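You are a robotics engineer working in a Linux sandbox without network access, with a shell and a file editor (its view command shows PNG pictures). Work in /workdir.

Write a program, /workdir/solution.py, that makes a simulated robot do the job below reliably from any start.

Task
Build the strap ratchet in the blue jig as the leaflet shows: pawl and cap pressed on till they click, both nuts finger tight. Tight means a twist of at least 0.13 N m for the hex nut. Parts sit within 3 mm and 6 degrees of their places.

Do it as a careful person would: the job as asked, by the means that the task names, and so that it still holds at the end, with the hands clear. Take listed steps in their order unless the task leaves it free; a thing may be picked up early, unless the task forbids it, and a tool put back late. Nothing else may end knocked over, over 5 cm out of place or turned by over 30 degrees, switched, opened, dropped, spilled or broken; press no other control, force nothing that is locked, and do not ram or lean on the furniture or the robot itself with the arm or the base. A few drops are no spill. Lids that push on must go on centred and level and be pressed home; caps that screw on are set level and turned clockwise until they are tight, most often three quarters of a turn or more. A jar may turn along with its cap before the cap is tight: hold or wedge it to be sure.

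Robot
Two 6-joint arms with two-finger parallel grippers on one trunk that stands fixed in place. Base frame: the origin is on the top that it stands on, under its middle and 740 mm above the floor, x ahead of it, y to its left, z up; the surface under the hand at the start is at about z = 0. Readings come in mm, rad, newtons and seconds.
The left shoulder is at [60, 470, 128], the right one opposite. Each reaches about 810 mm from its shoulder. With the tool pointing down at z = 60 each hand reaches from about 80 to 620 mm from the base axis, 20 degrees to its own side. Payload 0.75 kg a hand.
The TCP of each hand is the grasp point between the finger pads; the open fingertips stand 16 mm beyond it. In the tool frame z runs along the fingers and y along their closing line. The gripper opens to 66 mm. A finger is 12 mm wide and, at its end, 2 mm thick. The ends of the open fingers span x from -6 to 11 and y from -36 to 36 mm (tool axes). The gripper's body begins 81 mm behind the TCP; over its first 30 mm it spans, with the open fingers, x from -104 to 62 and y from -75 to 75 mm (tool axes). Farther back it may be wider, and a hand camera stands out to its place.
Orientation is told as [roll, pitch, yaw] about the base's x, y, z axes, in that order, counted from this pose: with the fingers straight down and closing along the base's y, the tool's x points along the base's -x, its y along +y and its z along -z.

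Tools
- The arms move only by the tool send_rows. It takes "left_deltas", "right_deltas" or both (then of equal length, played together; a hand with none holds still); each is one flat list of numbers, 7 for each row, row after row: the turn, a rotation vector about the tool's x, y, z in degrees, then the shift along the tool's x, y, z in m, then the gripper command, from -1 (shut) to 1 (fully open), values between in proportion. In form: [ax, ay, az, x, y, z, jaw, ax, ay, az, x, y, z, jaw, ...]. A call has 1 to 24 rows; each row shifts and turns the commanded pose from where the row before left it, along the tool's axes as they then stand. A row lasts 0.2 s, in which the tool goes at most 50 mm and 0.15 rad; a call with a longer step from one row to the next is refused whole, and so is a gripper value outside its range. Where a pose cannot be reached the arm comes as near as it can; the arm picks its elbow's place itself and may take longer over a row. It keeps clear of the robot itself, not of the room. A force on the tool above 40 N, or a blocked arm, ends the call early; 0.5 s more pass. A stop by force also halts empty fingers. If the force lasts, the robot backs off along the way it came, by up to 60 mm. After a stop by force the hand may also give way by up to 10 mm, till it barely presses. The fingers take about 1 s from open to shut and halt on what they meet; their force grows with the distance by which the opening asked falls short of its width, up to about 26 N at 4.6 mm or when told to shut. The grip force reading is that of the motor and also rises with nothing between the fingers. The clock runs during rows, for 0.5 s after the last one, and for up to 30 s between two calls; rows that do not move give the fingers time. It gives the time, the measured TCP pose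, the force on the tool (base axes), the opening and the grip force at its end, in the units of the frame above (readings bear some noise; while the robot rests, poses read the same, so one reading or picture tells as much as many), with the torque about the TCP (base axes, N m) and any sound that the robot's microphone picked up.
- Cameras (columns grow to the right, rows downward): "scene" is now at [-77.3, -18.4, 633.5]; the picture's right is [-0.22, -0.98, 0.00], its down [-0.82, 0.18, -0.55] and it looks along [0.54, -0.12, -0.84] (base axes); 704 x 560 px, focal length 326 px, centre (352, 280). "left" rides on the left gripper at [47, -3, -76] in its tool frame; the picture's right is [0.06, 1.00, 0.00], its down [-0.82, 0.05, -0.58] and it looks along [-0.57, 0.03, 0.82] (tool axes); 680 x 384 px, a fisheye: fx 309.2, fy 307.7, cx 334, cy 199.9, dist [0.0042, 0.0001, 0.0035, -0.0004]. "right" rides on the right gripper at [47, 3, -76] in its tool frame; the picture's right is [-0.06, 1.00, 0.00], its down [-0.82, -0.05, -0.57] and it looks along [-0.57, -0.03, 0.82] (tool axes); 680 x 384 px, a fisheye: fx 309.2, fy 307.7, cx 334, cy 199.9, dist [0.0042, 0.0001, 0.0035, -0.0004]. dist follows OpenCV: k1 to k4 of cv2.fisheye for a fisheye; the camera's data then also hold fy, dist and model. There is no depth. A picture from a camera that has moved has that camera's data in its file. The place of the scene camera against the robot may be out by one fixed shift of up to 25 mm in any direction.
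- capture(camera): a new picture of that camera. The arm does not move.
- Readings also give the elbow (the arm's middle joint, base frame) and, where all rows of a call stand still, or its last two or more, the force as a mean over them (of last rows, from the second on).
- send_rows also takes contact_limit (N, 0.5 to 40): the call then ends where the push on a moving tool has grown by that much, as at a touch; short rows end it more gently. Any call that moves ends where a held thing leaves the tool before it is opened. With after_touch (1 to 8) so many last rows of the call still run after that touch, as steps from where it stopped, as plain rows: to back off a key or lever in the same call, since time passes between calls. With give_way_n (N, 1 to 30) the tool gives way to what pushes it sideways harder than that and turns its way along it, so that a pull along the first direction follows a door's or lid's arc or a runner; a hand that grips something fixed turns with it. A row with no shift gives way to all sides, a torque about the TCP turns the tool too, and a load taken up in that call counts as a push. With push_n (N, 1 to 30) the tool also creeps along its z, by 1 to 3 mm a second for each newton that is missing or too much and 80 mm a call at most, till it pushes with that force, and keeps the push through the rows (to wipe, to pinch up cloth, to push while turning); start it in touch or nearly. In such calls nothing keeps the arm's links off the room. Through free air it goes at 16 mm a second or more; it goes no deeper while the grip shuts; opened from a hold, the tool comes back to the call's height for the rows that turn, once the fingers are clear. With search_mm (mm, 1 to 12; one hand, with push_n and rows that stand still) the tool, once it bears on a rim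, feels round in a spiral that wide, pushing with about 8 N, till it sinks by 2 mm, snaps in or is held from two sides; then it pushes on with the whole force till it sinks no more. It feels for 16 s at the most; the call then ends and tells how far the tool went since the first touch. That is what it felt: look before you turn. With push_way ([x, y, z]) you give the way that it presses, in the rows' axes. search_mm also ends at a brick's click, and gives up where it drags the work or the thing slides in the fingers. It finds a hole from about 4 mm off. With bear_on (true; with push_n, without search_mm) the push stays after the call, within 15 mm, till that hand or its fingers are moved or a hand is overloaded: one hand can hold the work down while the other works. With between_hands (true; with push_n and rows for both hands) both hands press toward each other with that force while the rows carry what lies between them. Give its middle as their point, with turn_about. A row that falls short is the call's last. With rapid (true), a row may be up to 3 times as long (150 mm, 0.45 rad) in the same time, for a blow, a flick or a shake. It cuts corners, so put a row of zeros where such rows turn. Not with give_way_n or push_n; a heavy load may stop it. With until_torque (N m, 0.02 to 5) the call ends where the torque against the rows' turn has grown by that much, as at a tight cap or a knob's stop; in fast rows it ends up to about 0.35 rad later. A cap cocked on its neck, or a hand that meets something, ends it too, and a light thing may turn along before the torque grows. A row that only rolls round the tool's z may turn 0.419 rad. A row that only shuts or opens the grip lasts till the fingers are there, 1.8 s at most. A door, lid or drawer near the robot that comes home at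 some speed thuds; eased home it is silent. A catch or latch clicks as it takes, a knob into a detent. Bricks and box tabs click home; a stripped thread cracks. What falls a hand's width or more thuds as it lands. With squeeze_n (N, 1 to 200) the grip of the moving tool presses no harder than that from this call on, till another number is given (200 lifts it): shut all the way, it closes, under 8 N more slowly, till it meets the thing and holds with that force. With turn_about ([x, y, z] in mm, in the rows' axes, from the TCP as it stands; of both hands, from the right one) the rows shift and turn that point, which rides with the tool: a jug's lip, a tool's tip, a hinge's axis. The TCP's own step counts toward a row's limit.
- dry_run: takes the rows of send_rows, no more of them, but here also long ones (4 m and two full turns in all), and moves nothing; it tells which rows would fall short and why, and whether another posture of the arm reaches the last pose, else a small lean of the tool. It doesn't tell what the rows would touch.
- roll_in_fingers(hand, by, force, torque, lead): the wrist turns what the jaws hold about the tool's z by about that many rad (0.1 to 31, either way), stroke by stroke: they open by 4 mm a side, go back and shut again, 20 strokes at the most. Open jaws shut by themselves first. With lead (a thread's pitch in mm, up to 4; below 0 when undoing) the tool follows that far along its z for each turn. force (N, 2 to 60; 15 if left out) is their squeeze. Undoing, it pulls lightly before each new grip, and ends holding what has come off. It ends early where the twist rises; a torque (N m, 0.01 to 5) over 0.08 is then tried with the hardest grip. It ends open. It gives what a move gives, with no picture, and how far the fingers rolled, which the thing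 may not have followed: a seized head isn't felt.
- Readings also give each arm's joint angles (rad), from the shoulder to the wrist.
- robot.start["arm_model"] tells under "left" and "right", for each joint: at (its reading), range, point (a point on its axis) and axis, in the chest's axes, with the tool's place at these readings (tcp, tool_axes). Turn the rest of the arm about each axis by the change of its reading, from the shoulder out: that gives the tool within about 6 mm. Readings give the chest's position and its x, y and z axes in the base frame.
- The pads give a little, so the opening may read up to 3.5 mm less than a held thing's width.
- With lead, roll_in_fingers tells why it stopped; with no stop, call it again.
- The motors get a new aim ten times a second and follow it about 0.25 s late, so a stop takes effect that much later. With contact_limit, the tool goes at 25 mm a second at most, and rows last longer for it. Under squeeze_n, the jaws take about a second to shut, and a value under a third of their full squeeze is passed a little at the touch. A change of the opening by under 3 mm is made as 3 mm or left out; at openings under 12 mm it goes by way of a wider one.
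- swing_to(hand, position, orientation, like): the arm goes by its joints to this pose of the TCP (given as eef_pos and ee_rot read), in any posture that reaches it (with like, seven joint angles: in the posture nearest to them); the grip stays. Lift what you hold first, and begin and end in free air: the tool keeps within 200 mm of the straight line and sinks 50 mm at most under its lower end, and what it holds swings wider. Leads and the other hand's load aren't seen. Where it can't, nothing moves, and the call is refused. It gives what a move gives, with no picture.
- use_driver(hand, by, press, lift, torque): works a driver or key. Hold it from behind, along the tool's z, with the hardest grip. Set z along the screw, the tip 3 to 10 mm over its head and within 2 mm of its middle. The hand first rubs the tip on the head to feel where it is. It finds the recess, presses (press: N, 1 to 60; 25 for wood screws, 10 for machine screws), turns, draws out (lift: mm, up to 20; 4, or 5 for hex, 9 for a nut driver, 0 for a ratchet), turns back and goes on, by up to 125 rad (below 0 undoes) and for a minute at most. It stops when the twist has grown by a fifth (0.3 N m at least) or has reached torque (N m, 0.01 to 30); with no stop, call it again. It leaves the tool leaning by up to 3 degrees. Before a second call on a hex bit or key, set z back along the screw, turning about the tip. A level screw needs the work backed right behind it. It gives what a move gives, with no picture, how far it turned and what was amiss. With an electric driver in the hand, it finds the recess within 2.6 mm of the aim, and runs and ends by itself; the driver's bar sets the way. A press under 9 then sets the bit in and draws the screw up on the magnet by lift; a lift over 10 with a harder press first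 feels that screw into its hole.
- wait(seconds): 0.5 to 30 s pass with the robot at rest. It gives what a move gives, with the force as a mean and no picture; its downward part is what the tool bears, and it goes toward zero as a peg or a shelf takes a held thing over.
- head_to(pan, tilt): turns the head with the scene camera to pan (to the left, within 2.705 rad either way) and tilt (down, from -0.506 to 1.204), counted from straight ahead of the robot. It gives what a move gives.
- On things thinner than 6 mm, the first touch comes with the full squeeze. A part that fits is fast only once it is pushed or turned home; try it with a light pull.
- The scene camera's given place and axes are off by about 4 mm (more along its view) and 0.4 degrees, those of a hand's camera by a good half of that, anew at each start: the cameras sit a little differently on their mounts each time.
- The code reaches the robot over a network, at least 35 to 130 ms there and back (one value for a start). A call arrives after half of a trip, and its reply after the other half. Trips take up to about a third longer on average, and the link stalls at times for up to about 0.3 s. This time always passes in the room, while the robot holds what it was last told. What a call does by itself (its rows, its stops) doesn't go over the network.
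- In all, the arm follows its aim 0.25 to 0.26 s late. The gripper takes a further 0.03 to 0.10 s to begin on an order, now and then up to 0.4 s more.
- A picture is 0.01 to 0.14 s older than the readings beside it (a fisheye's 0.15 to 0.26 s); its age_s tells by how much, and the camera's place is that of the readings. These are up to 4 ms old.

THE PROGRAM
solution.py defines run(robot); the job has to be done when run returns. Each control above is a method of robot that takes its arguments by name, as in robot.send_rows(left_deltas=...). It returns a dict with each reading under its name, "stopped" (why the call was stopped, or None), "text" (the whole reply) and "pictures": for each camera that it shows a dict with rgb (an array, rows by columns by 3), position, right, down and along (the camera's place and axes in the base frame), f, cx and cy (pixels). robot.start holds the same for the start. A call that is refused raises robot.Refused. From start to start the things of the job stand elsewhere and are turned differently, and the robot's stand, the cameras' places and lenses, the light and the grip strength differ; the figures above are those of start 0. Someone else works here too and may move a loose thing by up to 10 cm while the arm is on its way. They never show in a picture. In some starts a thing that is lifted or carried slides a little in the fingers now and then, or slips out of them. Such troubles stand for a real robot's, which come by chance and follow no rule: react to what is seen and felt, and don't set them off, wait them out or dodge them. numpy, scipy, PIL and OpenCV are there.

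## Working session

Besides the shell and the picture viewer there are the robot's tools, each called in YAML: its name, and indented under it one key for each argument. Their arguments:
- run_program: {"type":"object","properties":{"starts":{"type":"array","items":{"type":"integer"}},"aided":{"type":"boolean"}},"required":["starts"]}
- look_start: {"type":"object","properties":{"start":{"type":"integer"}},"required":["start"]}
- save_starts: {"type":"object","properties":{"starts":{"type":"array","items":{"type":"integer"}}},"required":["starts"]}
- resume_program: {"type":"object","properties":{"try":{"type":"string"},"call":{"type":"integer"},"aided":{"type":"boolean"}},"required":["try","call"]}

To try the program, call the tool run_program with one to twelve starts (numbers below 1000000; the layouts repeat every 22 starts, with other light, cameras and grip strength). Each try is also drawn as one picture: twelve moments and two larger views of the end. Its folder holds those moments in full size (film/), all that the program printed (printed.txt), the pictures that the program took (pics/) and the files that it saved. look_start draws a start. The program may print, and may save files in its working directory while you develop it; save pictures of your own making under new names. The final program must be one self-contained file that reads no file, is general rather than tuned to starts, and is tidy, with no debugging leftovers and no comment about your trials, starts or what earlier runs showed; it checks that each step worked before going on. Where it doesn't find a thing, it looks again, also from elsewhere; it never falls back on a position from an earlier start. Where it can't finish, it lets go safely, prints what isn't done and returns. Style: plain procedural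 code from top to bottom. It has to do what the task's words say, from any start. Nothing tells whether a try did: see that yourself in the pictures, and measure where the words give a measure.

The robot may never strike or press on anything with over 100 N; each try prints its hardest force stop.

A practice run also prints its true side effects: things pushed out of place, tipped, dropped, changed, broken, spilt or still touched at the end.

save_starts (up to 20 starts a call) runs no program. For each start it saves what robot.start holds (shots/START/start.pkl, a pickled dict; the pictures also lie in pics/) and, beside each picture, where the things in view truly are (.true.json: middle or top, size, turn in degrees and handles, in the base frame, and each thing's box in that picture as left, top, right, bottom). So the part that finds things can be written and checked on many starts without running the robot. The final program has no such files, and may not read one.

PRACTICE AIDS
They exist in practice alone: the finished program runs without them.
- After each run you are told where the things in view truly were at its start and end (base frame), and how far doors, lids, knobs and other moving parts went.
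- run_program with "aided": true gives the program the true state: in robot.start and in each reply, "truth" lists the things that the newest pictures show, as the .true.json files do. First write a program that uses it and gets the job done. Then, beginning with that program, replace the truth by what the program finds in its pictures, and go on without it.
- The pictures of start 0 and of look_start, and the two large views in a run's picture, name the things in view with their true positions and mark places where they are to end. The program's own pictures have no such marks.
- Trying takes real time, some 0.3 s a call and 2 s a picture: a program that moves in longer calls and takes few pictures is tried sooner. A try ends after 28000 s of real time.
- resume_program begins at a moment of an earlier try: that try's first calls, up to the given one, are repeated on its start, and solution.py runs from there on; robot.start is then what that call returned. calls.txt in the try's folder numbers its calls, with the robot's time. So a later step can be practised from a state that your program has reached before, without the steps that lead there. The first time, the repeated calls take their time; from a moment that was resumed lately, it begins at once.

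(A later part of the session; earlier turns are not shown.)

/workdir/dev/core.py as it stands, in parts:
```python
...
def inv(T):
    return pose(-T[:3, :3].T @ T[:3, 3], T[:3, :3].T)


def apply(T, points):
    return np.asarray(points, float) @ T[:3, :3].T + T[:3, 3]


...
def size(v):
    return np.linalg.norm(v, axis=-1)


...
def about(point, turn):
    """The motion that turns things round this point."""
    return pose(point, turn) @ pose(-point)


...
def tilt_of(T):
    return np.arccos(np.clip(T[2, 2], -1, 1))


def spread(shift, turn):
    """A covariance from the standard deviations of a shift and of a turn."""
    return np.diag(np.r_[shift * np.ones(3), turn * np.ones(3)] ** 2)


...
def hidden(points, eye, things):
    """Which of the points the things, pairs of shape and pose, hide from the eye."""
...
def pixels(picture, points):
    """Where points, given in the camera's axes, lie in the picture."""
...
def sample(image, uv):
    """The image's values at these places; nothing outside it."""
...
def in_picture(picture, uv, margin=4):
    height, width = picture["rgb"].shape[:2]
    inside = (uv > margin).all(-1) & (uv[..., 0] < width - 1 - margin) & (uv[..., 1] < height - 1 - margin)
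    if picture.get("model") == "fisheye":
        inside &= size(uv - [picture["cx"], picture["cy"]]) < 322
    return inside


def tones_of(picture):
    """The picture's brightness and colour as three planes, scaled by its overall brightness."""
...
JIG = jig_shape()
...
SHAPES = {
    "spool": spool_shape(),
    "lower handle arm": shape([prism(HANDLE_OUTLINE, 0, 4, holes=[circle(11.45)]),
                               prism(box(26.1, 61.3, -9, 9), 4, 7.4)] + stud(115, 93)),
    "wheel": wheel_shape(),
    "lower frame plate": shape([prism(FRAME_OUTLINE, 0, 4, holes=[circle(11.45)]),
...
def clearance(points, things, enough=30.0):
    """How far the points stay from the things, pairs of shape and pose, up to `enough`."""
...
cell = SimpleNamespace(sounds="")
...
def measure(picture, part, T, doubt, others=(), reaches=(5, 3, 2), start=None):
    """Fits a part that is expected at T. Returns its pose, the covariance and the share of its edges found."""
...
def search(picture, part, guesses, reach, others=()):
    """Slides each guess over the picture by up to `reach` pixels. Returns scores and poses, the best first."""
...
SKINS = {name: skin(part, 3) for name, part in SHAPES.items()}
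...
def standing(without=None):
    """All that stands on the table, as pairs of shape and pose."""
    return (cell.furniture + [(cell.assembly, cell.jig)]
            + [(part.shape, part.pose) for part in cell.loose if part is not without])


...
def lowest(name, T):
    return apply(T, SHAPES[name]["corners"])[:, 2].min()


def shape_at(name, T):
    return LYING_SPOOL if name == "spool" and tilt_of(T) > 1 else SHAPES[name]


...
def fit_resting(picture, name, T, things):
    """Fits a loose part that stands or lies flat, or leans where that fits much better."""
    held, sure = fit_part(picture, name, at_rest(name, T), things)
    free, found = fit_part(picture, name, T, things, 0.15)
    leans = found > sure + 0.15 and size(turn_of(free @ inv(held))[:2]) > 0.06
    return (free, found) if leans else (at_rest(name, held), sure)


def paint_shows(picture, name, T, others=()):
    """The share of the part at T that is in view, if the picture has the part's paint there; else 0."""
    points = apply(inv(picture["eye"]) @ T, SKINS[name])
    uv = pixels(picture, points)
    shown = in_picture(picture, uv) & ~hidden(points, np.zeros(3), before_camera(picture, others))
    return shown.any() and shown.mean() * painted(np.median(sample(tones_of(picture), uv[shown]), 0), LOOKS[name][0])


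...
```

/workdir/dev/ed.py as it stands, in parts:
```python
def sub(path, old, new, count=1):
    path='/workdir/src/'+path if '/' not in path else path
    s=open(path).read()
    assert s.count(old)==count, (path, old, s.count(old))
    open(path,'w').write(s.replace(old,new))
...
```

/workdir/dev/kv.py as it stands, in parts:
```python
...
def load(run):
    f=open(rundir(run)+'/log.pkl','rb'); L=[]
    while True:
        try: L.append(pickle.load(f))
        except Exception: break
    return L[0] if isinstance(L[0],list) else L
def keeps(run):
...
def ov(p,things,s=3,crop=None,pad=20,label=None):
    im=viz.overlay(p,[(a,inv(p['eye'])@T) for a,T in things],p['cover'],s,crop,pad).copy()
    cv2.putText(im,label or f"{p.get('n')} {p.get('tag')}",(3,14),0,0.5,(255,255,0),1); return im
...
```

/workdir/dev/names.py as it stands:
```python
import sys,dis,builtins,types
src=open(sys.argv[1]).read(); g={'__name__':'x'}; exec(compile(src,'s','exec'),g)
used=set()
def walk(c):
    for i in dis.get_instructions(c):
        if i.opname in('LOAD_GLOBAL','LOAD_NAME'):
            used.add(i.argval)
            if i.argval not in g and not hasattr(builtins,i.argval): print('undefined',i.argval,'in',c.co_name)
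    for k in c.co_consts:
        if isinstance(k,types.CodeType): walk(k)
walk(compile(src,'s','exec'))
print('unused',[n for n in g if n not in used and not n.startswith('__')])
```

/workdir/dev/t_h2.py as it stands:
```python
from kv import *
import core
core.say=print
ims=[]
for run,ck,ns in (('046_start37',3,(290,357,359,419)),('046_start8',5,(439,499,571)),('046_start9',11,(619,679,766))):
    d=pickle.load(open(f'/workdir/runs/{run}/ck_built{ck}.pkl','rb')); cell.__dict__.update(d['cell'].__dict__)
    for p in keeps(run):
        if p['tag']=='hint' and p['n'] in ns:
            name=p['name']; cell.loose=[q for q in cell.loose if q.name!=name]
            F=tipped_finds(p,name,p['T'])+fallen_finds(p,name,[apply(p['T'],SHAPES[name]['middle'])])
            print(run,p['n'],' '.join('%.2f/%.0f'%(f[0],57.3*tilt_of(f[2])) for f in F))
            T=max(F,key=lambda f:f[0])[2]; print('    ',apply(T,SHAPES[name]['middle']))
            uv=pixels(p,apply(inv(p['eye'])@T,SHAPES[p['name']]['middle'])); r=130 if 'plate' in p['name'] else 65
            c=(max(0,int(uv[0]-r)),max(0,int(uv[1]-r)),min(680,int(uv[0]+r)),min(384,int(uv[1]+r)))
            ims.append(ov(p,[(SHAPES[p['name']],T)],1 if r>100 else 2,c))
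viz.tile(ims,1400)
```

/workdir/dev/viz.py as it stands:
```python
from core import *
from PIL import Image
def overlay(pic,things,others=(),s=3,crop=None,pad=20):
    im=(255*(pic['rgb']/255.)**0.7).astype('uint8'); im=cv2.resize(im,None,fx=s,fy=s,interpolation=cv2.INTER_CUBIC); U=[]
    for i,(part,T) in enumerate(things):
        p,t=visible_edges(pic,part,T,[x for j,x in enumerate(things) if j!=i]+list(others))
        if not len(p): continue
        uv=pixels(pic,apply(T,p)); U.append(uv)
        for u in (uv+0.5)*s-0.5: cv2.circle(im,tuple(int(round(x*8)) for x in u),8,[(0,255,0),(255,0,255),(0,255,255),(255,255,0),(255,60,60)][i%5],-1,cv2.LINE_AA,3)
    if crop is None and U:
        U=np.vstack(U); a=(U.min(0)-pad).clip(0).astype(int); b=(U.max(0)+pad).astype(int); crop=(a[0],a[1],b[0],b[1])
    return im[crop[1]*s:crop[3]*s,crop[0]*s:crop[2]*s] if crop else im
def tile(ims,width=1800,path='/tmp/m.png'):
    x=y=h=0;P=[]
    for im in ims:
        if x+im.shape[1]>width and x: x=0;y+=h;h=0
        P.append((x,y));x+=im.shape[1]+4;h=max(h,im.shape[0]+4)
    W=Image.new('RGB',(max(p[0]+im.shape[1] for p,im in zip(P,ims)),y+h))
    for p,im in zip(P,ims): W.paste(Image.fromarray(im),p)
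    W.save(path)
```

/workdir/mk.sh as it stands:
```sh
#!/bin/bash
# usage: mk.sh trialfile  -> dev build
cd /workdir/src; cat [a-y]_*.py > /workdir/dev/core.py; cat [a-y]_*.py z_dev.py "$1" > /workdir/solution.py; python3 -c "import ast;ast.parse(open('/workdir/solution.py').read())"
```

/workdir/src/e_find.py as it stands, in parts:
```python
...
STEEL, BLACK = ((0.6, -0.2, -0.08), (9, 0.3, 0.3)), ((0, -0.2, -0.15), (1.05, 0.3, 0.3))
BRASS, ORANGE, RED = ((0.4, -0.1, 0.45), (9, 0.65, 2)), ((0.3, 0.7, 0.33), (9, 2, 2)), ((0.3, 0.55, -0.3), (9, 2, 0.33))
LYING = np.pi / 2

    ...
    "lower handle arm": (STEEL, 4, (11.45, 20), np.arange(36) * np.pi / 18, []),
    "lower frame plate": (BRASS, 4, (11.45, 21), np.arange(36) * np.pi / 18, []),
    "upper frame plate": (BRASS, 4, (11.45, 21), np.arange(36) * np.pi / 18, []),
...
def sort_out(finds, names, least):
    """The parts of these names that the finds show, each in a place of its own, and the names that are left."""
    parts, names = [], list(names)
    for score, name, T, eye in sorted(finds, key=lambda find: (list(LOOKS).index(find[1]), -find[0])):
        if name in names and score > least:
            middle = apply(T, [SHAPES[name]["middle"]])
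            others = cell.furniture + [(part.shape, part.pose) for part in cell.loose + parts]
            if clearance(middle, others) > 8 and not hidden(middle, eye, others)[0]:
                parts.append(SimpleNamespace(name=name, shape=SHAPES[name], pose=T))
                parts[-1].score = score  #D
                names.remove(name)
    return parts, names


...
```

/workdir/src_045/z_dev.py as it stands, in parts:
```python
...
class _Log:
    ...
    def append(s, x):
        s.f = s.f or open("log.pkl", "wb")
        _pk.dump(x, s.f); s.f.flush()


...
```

```bash
cd /workdir/dev && cat > t_h3.py <<'EOF'
from kv import *
import core
core.say=print
ims=[]
for run,ck,ns in (('046_start37',3,(357,419)),):
    d=pickle.load(open(f'/workdir/runs/{run}/ck_built{ck}.pkl','rb')); cell.__dict__.update(d['cell'].__dict__)
    for p in keeps(run):
        if p['tag']=='hint' and p['n'] in ns:
            name=p['name']; cell.loose=[q for q in cell.loose if q.name!=name]
            T=p['T']
            guesses = [T @ about(SHAPES[name]["middle"], turn) for turn in product((0, 0.13, -0.13), (0, 0.13, -0.13), [0])]
            best=None
            for U in [T] + [U for _, U in search(p, shape_at(name, T), guesses, 24)[:3]]:
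                V,found=fit_resting(p,name,U,standing())
                part=SHAPES[name]
                upper = dict(part, edges=part["edges"][part["edges"][:, 2] > 4.5])
                pts=apply(inv(p["eye"]) @ V, SKINS[name]); uv=pixels(p,pts); sh=in_picture(p,uv)&~hidden(pts,np.zeros(3),p['cover'])
                t=np.median(sample(tones_of(p),uv[sh]),0)
                print(p['n'],'found %.2f tilt %.0f'%(found,57.3*tilt_of(V)),'paint',paint_shows(p,name,V),t[0],t[1:]/(t[0]+.1),'upper %.2f'%measure(p, upper, V, spread(0.3, 0.003), reaches=(2,))[2],'lowest %.1f'%lowest(name,V),'clear %.1f'%clearance(apply(V, SKINS[name]), [(JIG, cell.jig)], 0), apply(V,part['middle']))
                if best is None or found>best[0]: best=(found,V)
            ims.append(ov(p,[(SHAPES[name],best[1])],1.5,(0,0,680,384)))
viz.tile(ims,1100)
EOF
python3 t_h3.py; grep -E "KNOWN|DROP|hint|sweep|Stopped" /workdir/runs/046_start37/log.txt | cut -c1-220; tail -30 /workdir/runs/046_start37/printed.txt | cut -c1-300
```

```text
357 found 0.51 tilt 0 paint 0.0 0.97155523 [0.14 0.42] upper 0.42 lowest 14.5 clear 0.0 [295.41 248.7   52.46]
357 found 0.93 tilt 7 paint 0.0 1.0538354 [0.14 0.43] upper 0.90 lowest 9.6 clear 0.0 [294.88 247.94  56.13]
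357 found 0.82 tilt 10 paint 1.0 1.0553514 [0.14 0.47] upper 0.46 lowest 8.6 clear 0.0 [291.23 247.64  55.48]
357 found 0.60 tilt 0 paint 1.0 1.0996484 [0.13 0.5 ] upper 0.11 lowest 21.5 clear 0.0 [294.82 241.83  59.52]
[0 0s] DROPS [1, 3, 4, 5, 10]
[123 245s] sweep 32 unseen 191 missing ['pawl'] lower h 0.79 lower f 0.85 upper f 0.95 upper h 0.97 wheel 0.97 wheel 0.92 spool 0.96 grip 0.98 sleeve 0.98 cap 0.96 nut 0.95 nut 0.94
[125 255s] hint pawl 0.96 [ 403.29 -255.92   13.34] near 0.53/90 0.00/0 0.82/90 0.37/90 0.82/90 0.45/90
[190 367s] DROP lower handle arm [211.38  42.04 125.98]
[200 387s] sweep 1 unseen 24 missing [] lower h 0.88
[200 387s] KNOWN [(array([160.,  77.,  44.]), 0)] [([161.0, 78.0, 46.0], 0)]
[274 503s] DROP lower frame plate [322.83 143.11 217.19]
[288 530s] sweep 3 unseen 3 missing ['lower frame plate'] 
[290 535s] hint lower frame plate 0.64 [219.03 261.68  52.45] near 0.55/0 0.00/0 0.00/0
[355 705s] sweep 24 unseen 189 missing ['lower frame plate'] 
[357 710s] hint lower frame plate 0.77 [297.09 251.08  55.13] near 0.00/0 0.00/0 0.00/0
[359 712s] hint lower frame plate 0.65 [295.96 241.49  56.08] near 0.00/0 0.00/0 0.00/0
[361 714s] hint lower frame plate 0.63 [294.7  243.21  55.56] near 0.00/0 0.00/0 0.00/0
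[363 718s] hint lower frame plate 0.62 [216.75 262.26  48.47] near 0.64/0 0.51/0 0.41/0
[416 862s] sweep 19 unseen 204 missing ['lower frame plate'] 
[419 869s] hint lower frame plate 0.76 [297.04 248.86  54.07] near 0.00/7 0.00/0 0.00/0
[421 872s] hint lower frame plate 0.61 [213.82 262.97  60.78] near 0.00/0 0.58/0 0.00/0
Stopped: not found: lower frame plate. Not done: lower frame plate, grip, sleeve, upper frame plate, wheel, upper handle arm, cap, pawl, nut, nut.
rame plate, grip, sleeve, upper frame plate, wheel, upper handle arm, cap, pawl, nut, nut.
[427 885s] end wall 812 cpu 70 rss 211
Traceback (most recent call last):
  File "/workdir/dev/t_h3.py", line 21, in <module>
    ims.append(ov(p,[(SHAPES[name],best[1])],1.5,(0,0,680,384)))
               ~~^^^^^^^^^^^^^^^^^^^^^^^^^^^^^^^^^^^^^^^^^^^^^^
  File "/workdir/dev/kv.py", line 26, in ov
    im=viz.overlay(p,[(a,inv(p['eye'])@T) for a,T in things],p['cover'],s,crop,pad).copy()
       ~~~~~~~~~~~^^^^^^^^^^^^^^^^^^^^^^^^^^^^^^^^^^^^^^^^^^^^^^^^^^^^^^^^^^^^^^^^^
  File "/workdir/dev/viz.py", line 12, in overlay
    return im[crop[1]*s:crop[3]*s,crop[0]*s:crop[2]*s] if crop else im
           ~~^^^^^^^^^^^^^^^^^^^^^^^^^^^^^^^^^^^^^^^^^
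TypeError: slice indices must be integers or None or have an __index__ method
```

```bash
cd /workdir/dev && cat > t_p1.py <<'EOF'
from kv import *
import core,collections,os
R=collections.defaultdict(list); TB=[]
for d in sorted(glob.glob('/workdir/runs/04[456]_*')):
    run=os.path.basename(d)
    tb=[]
    for p in keeps(run):
        if p['tag'].startswith('seen'):
            name=p['name']; V=p['T']
            pts=apply(inv(p["eye"]) @ V, SKINS[name]); uv=pixels(p,pts); sh=in_picture(p,uv)&~hidden(pts,np.zeros(3),p['cover'])
            if sh.mean()<0.5: continue
            t=np.median(sample(tones_of(p),uv[sh]),0)
            R[name].append(np.r_[t[0],t[1:]/(t[0]+.1)])
        if p['tag']=='scan':
            t=np.median(tones_of(p)[20:250,150:530].reshape(-1,3),0); tb.append(np.r_[t[0],t[1:]/(t[0]+.1)])
    if tb: TB.append(np.median(tb,0))
for n,v in R.items():
    v=np.array(v); print(n,len(v)); print('   ',np.percentile(v,[0,3,50,97,100],axis=0).T.round(2).tolist())
print(np.percentile(TB,[0,3,50,97,100],axis=0).T.round(2))
EOF
time python3 t_p1.py
```

```text
spool 47
    [[0.58, 0.64, 1.0, 1.67, 1.69], [-0.02, -0.01, 0.12, 0.38, 0.48], [0.03, 0.05, 0.17, 0.31, 0.37]]
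wheel 77
    [[0.59, 0.7, 0.89, 1.26, 1.29], [-0.12, -0.07, 0.02, 0.17, 0.26], [-0.09, -0.05, 0.04, 0.1, 0.14]]
lower frame plate 30
    [[0.34, 0.47, 0.78, 0.99, 0.99], [0.12, 0.2, 0.35, 0.5, 0.5], [0.27, 0.58, 0.81, 1.04, 1.07]]
grip 62
    [[0.72, 0.82, 0.98, 1.22, 1.38], [0.8, 0.86, 1.05, 1.19, 1.2], [0.4, 0.43, 0.5, 0.56, 0.56]]
sleeve 44
    [[0.44, 0.56, 0.85, 2.38, 2.57], [0.07, 0.1, 0.37, 0.62, 0.66], [0.46, 0.52, 0.61, 0.73, 0.76]]
upper frame plate 42
    [[0.97, 1.2, 2.2, 2.64, 2.77], [0.03, 0.04, 0.16, 0.27, 0.32], [0.47, 0.49, 0.63, 0.69, 0.73]]
upper handle arm 39
    [[1.14, 1.54, 2.88, 3.44, 3.52], [-0.08, -0.07, 0.0, 0.15, 0.21], [-0.04, -0.03, 0.05, 0.16, 0.17]]
cap 52
    [[0.28, 0.36, 0.51, 0.79, 1.09], [-0.06, -0.04, 0.08, 0.22, 0.36], [-0.05, -0.04, 0.04, 0.16, 0.27]]
pawl 42
    [[0.61, 0.64, 0.77, 1.04, 1.09], [0.83, 0.84, 1.15, 1.43, 1.48], [0.01, 0.03, 0.08, 0.14, 0.19]]
nut 78
    [[0.7, 0.9, 1.24, 1.95, 2.05], [-0.07, -0.01, 0.06, 0.15, 0.27], [-0.02, 0.02, 0.09, 0.2, 0.21]]
lower handle arm 54
    [[0.86, 0.91, 1.24, 1.91, 2.56], [-0.08, -0.05, 0.02, 0.13, 0.23], [-0.01, -0.0, 0.08, 0.15, 0.19]]
[[1.06 1.08 1.17 1.28 1.4 ]
 [0.18 0.19 0.25 0.32 0.32]
 [0.24 0.24 0.28 0.33 0.35]]
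real	0m45.021s
user	0m21.159s
sys	0m3.050s
```

```bash
cd /workdir && cat > /tmp/e2.py <<'EOF'
import sys
sys.path.insert(0,'/workdir/dev')
from ed import *
sub('e_find.py', '''BRASS, ORANGE, RED = ((0.4, -0.1, 0.45), (9, 0.65, 2)), ((0.3, 0.7, 0.33), (9, 2, 2)), ((0.3, 0.55, -0.3), (9, 2, 0.33))
''', '''BRASS, SHEET_BRASS = ((0.4, -0.1, 0.45), (9, 0.65, 2)), ((0.3, -0.1, 0.32), (9, 0.65, 2))
ORANGE, RED = ((0.3, 0.7, 0.33), (9, 2, 2)), ((0.3, 0.55, -0.3), (9, 2, 0.33))
''')
sub('e_find.py', 'frame plate": (BRASS,', 'frame plate": (SHEET_BRASS,', 2)
sub('e_find.py', '''            if clearance(middle, others) > 8 and not hidden(middle, eye, others)[0]:
''', '''            taken = any(size((T - part.pose)[:2, 3]) < 6 for part in cell.loose + parts)
            if not taken and clearance(middle, others) > 8 and not hidden(middle, eye, others)[0]:
''')
EOF
python3 /tmp/e2.py && ./mk.sh /workdir/trials/d19.py && cd dev && python3 t_h2.py; cat det6.py
```

```text
046_start37 290 0.00/0 0.00/8 0.41/0 0.66/0
     [215.12 265.89  60.62]
046_start37 357 0.59/0 1.01/7 0.00/10 0.68/0
     [294.88 247.94  56.13]
046_start37 359 0.00/0 0.51/8 0.39/0 0.52/0
     [294.47 236.51  61.88]
046_start37 419 1.00/7 1.01/7 0.00/10 0.68/0
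     [295.09 247.98  56.  ]
046_start8 439 0.62/90 0.62/90 0.63/90 0.62/90 0.42/90 0.42/90 0.47/90 0.46/90
     [184.23 -40.37   9.6 ]
046_start8 499 0.00/90 0.67/90 0.65/90 0.66/90 0.66/90 0.66/90 0.55/90 0.67/90
     [180.86 -44.55   9.02]
046_start8 571 0.62/90 0.64/90 0.64/90 0.64/90 0.64/90 0.64/90 0.39/90 0.42/90
     [184.25 -40.48  10.26]
046_start9 619 0.71/90 0.71/90 0.71/90 0.72/90 0.73/90 0.71/90 0.70/90 0.70/90
     [ 116.77 -123.98   12.74]
046_start9 679 0.72/90 0.72/90 0.71/90 0.73/90 0.70/90 0.69/90 0.68/90 0.70/90
     [ 116.68 -124.63   14.71]
046_start9 766 0.00/90 0.38/90 0.37/90 0.39/90 0.26/0 0.26/0 0.54/90 0.51/90
     [ 117.08 -122.21    2.58]
"""det6.py RUN name... : per scan picture, how the true part scores"""
from kv import *
import re
def tpose(t,name):
    return flat(*t["centre"], np.radians(t["yaw"]) + np.pi * ("frame" in name) + np.pi / 6 * (name == "nut")) @ pose(-SHAPES[name]['middle'])
def scans(run):
    d=pickle.load(open(rundir(run)+'/ck_survey.pkl','rb')); arms.update(d['arms']); cell.__dict__.update(d['cell'].__dict__)
    return [p for p in keeps(run) if p['tag']=='scan' and p['n']<=d['n']]
if __name__=='__main__':
  ims=[]
  for job in sys.argv[1:]:
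    run,name=job.split(':'); s=int(re.search(r'start(\d+)',run).group(1)); P=scans(run); cell.loose=[]
    for t in truth(s,name):
        T=tpose(t,name); print(job,t['centre'])
        for p in P:
            if sees(p,t['centre']):
                (_, height, radii, turns, _)=LOOKS[name]; floor=14 if height==4 else 4
                spots=ring_spots(p,radii,floor+height); d=size((spots-T[:3,3])[:,:2]).min() if len(spots) else 999
                f=[f for f in upright_finds(p,name) if size((f[2]-T)[:3,3])<25]
                U,found=fit_part(p,name,T,standing())
                print('  ',p['n'],'inview',in_view(p,np.array([T[:3,3]*[1,1,0]]))[0],'dist %.0f'%size(p['eye'][:3,3]-T[:3,3]),'spot %.0f'%d,[round(x[0],2) for x in f],'direct %.2f like %.2f paint %.2f'%(found,likeness(p,name,U,found),paint_shows(p,name,U)))
                ims.append(around(p,np.array(t['centre']),60,2))
  viz.tile(ims,1500)
```

```bash
cd /workdir
./mk.sh /workdir/trials/d19.py && python3 dev/names.py solution.py; rm -rf src_047; cp -r src src_047
```

```text
unused ['_os', 'restore']
```

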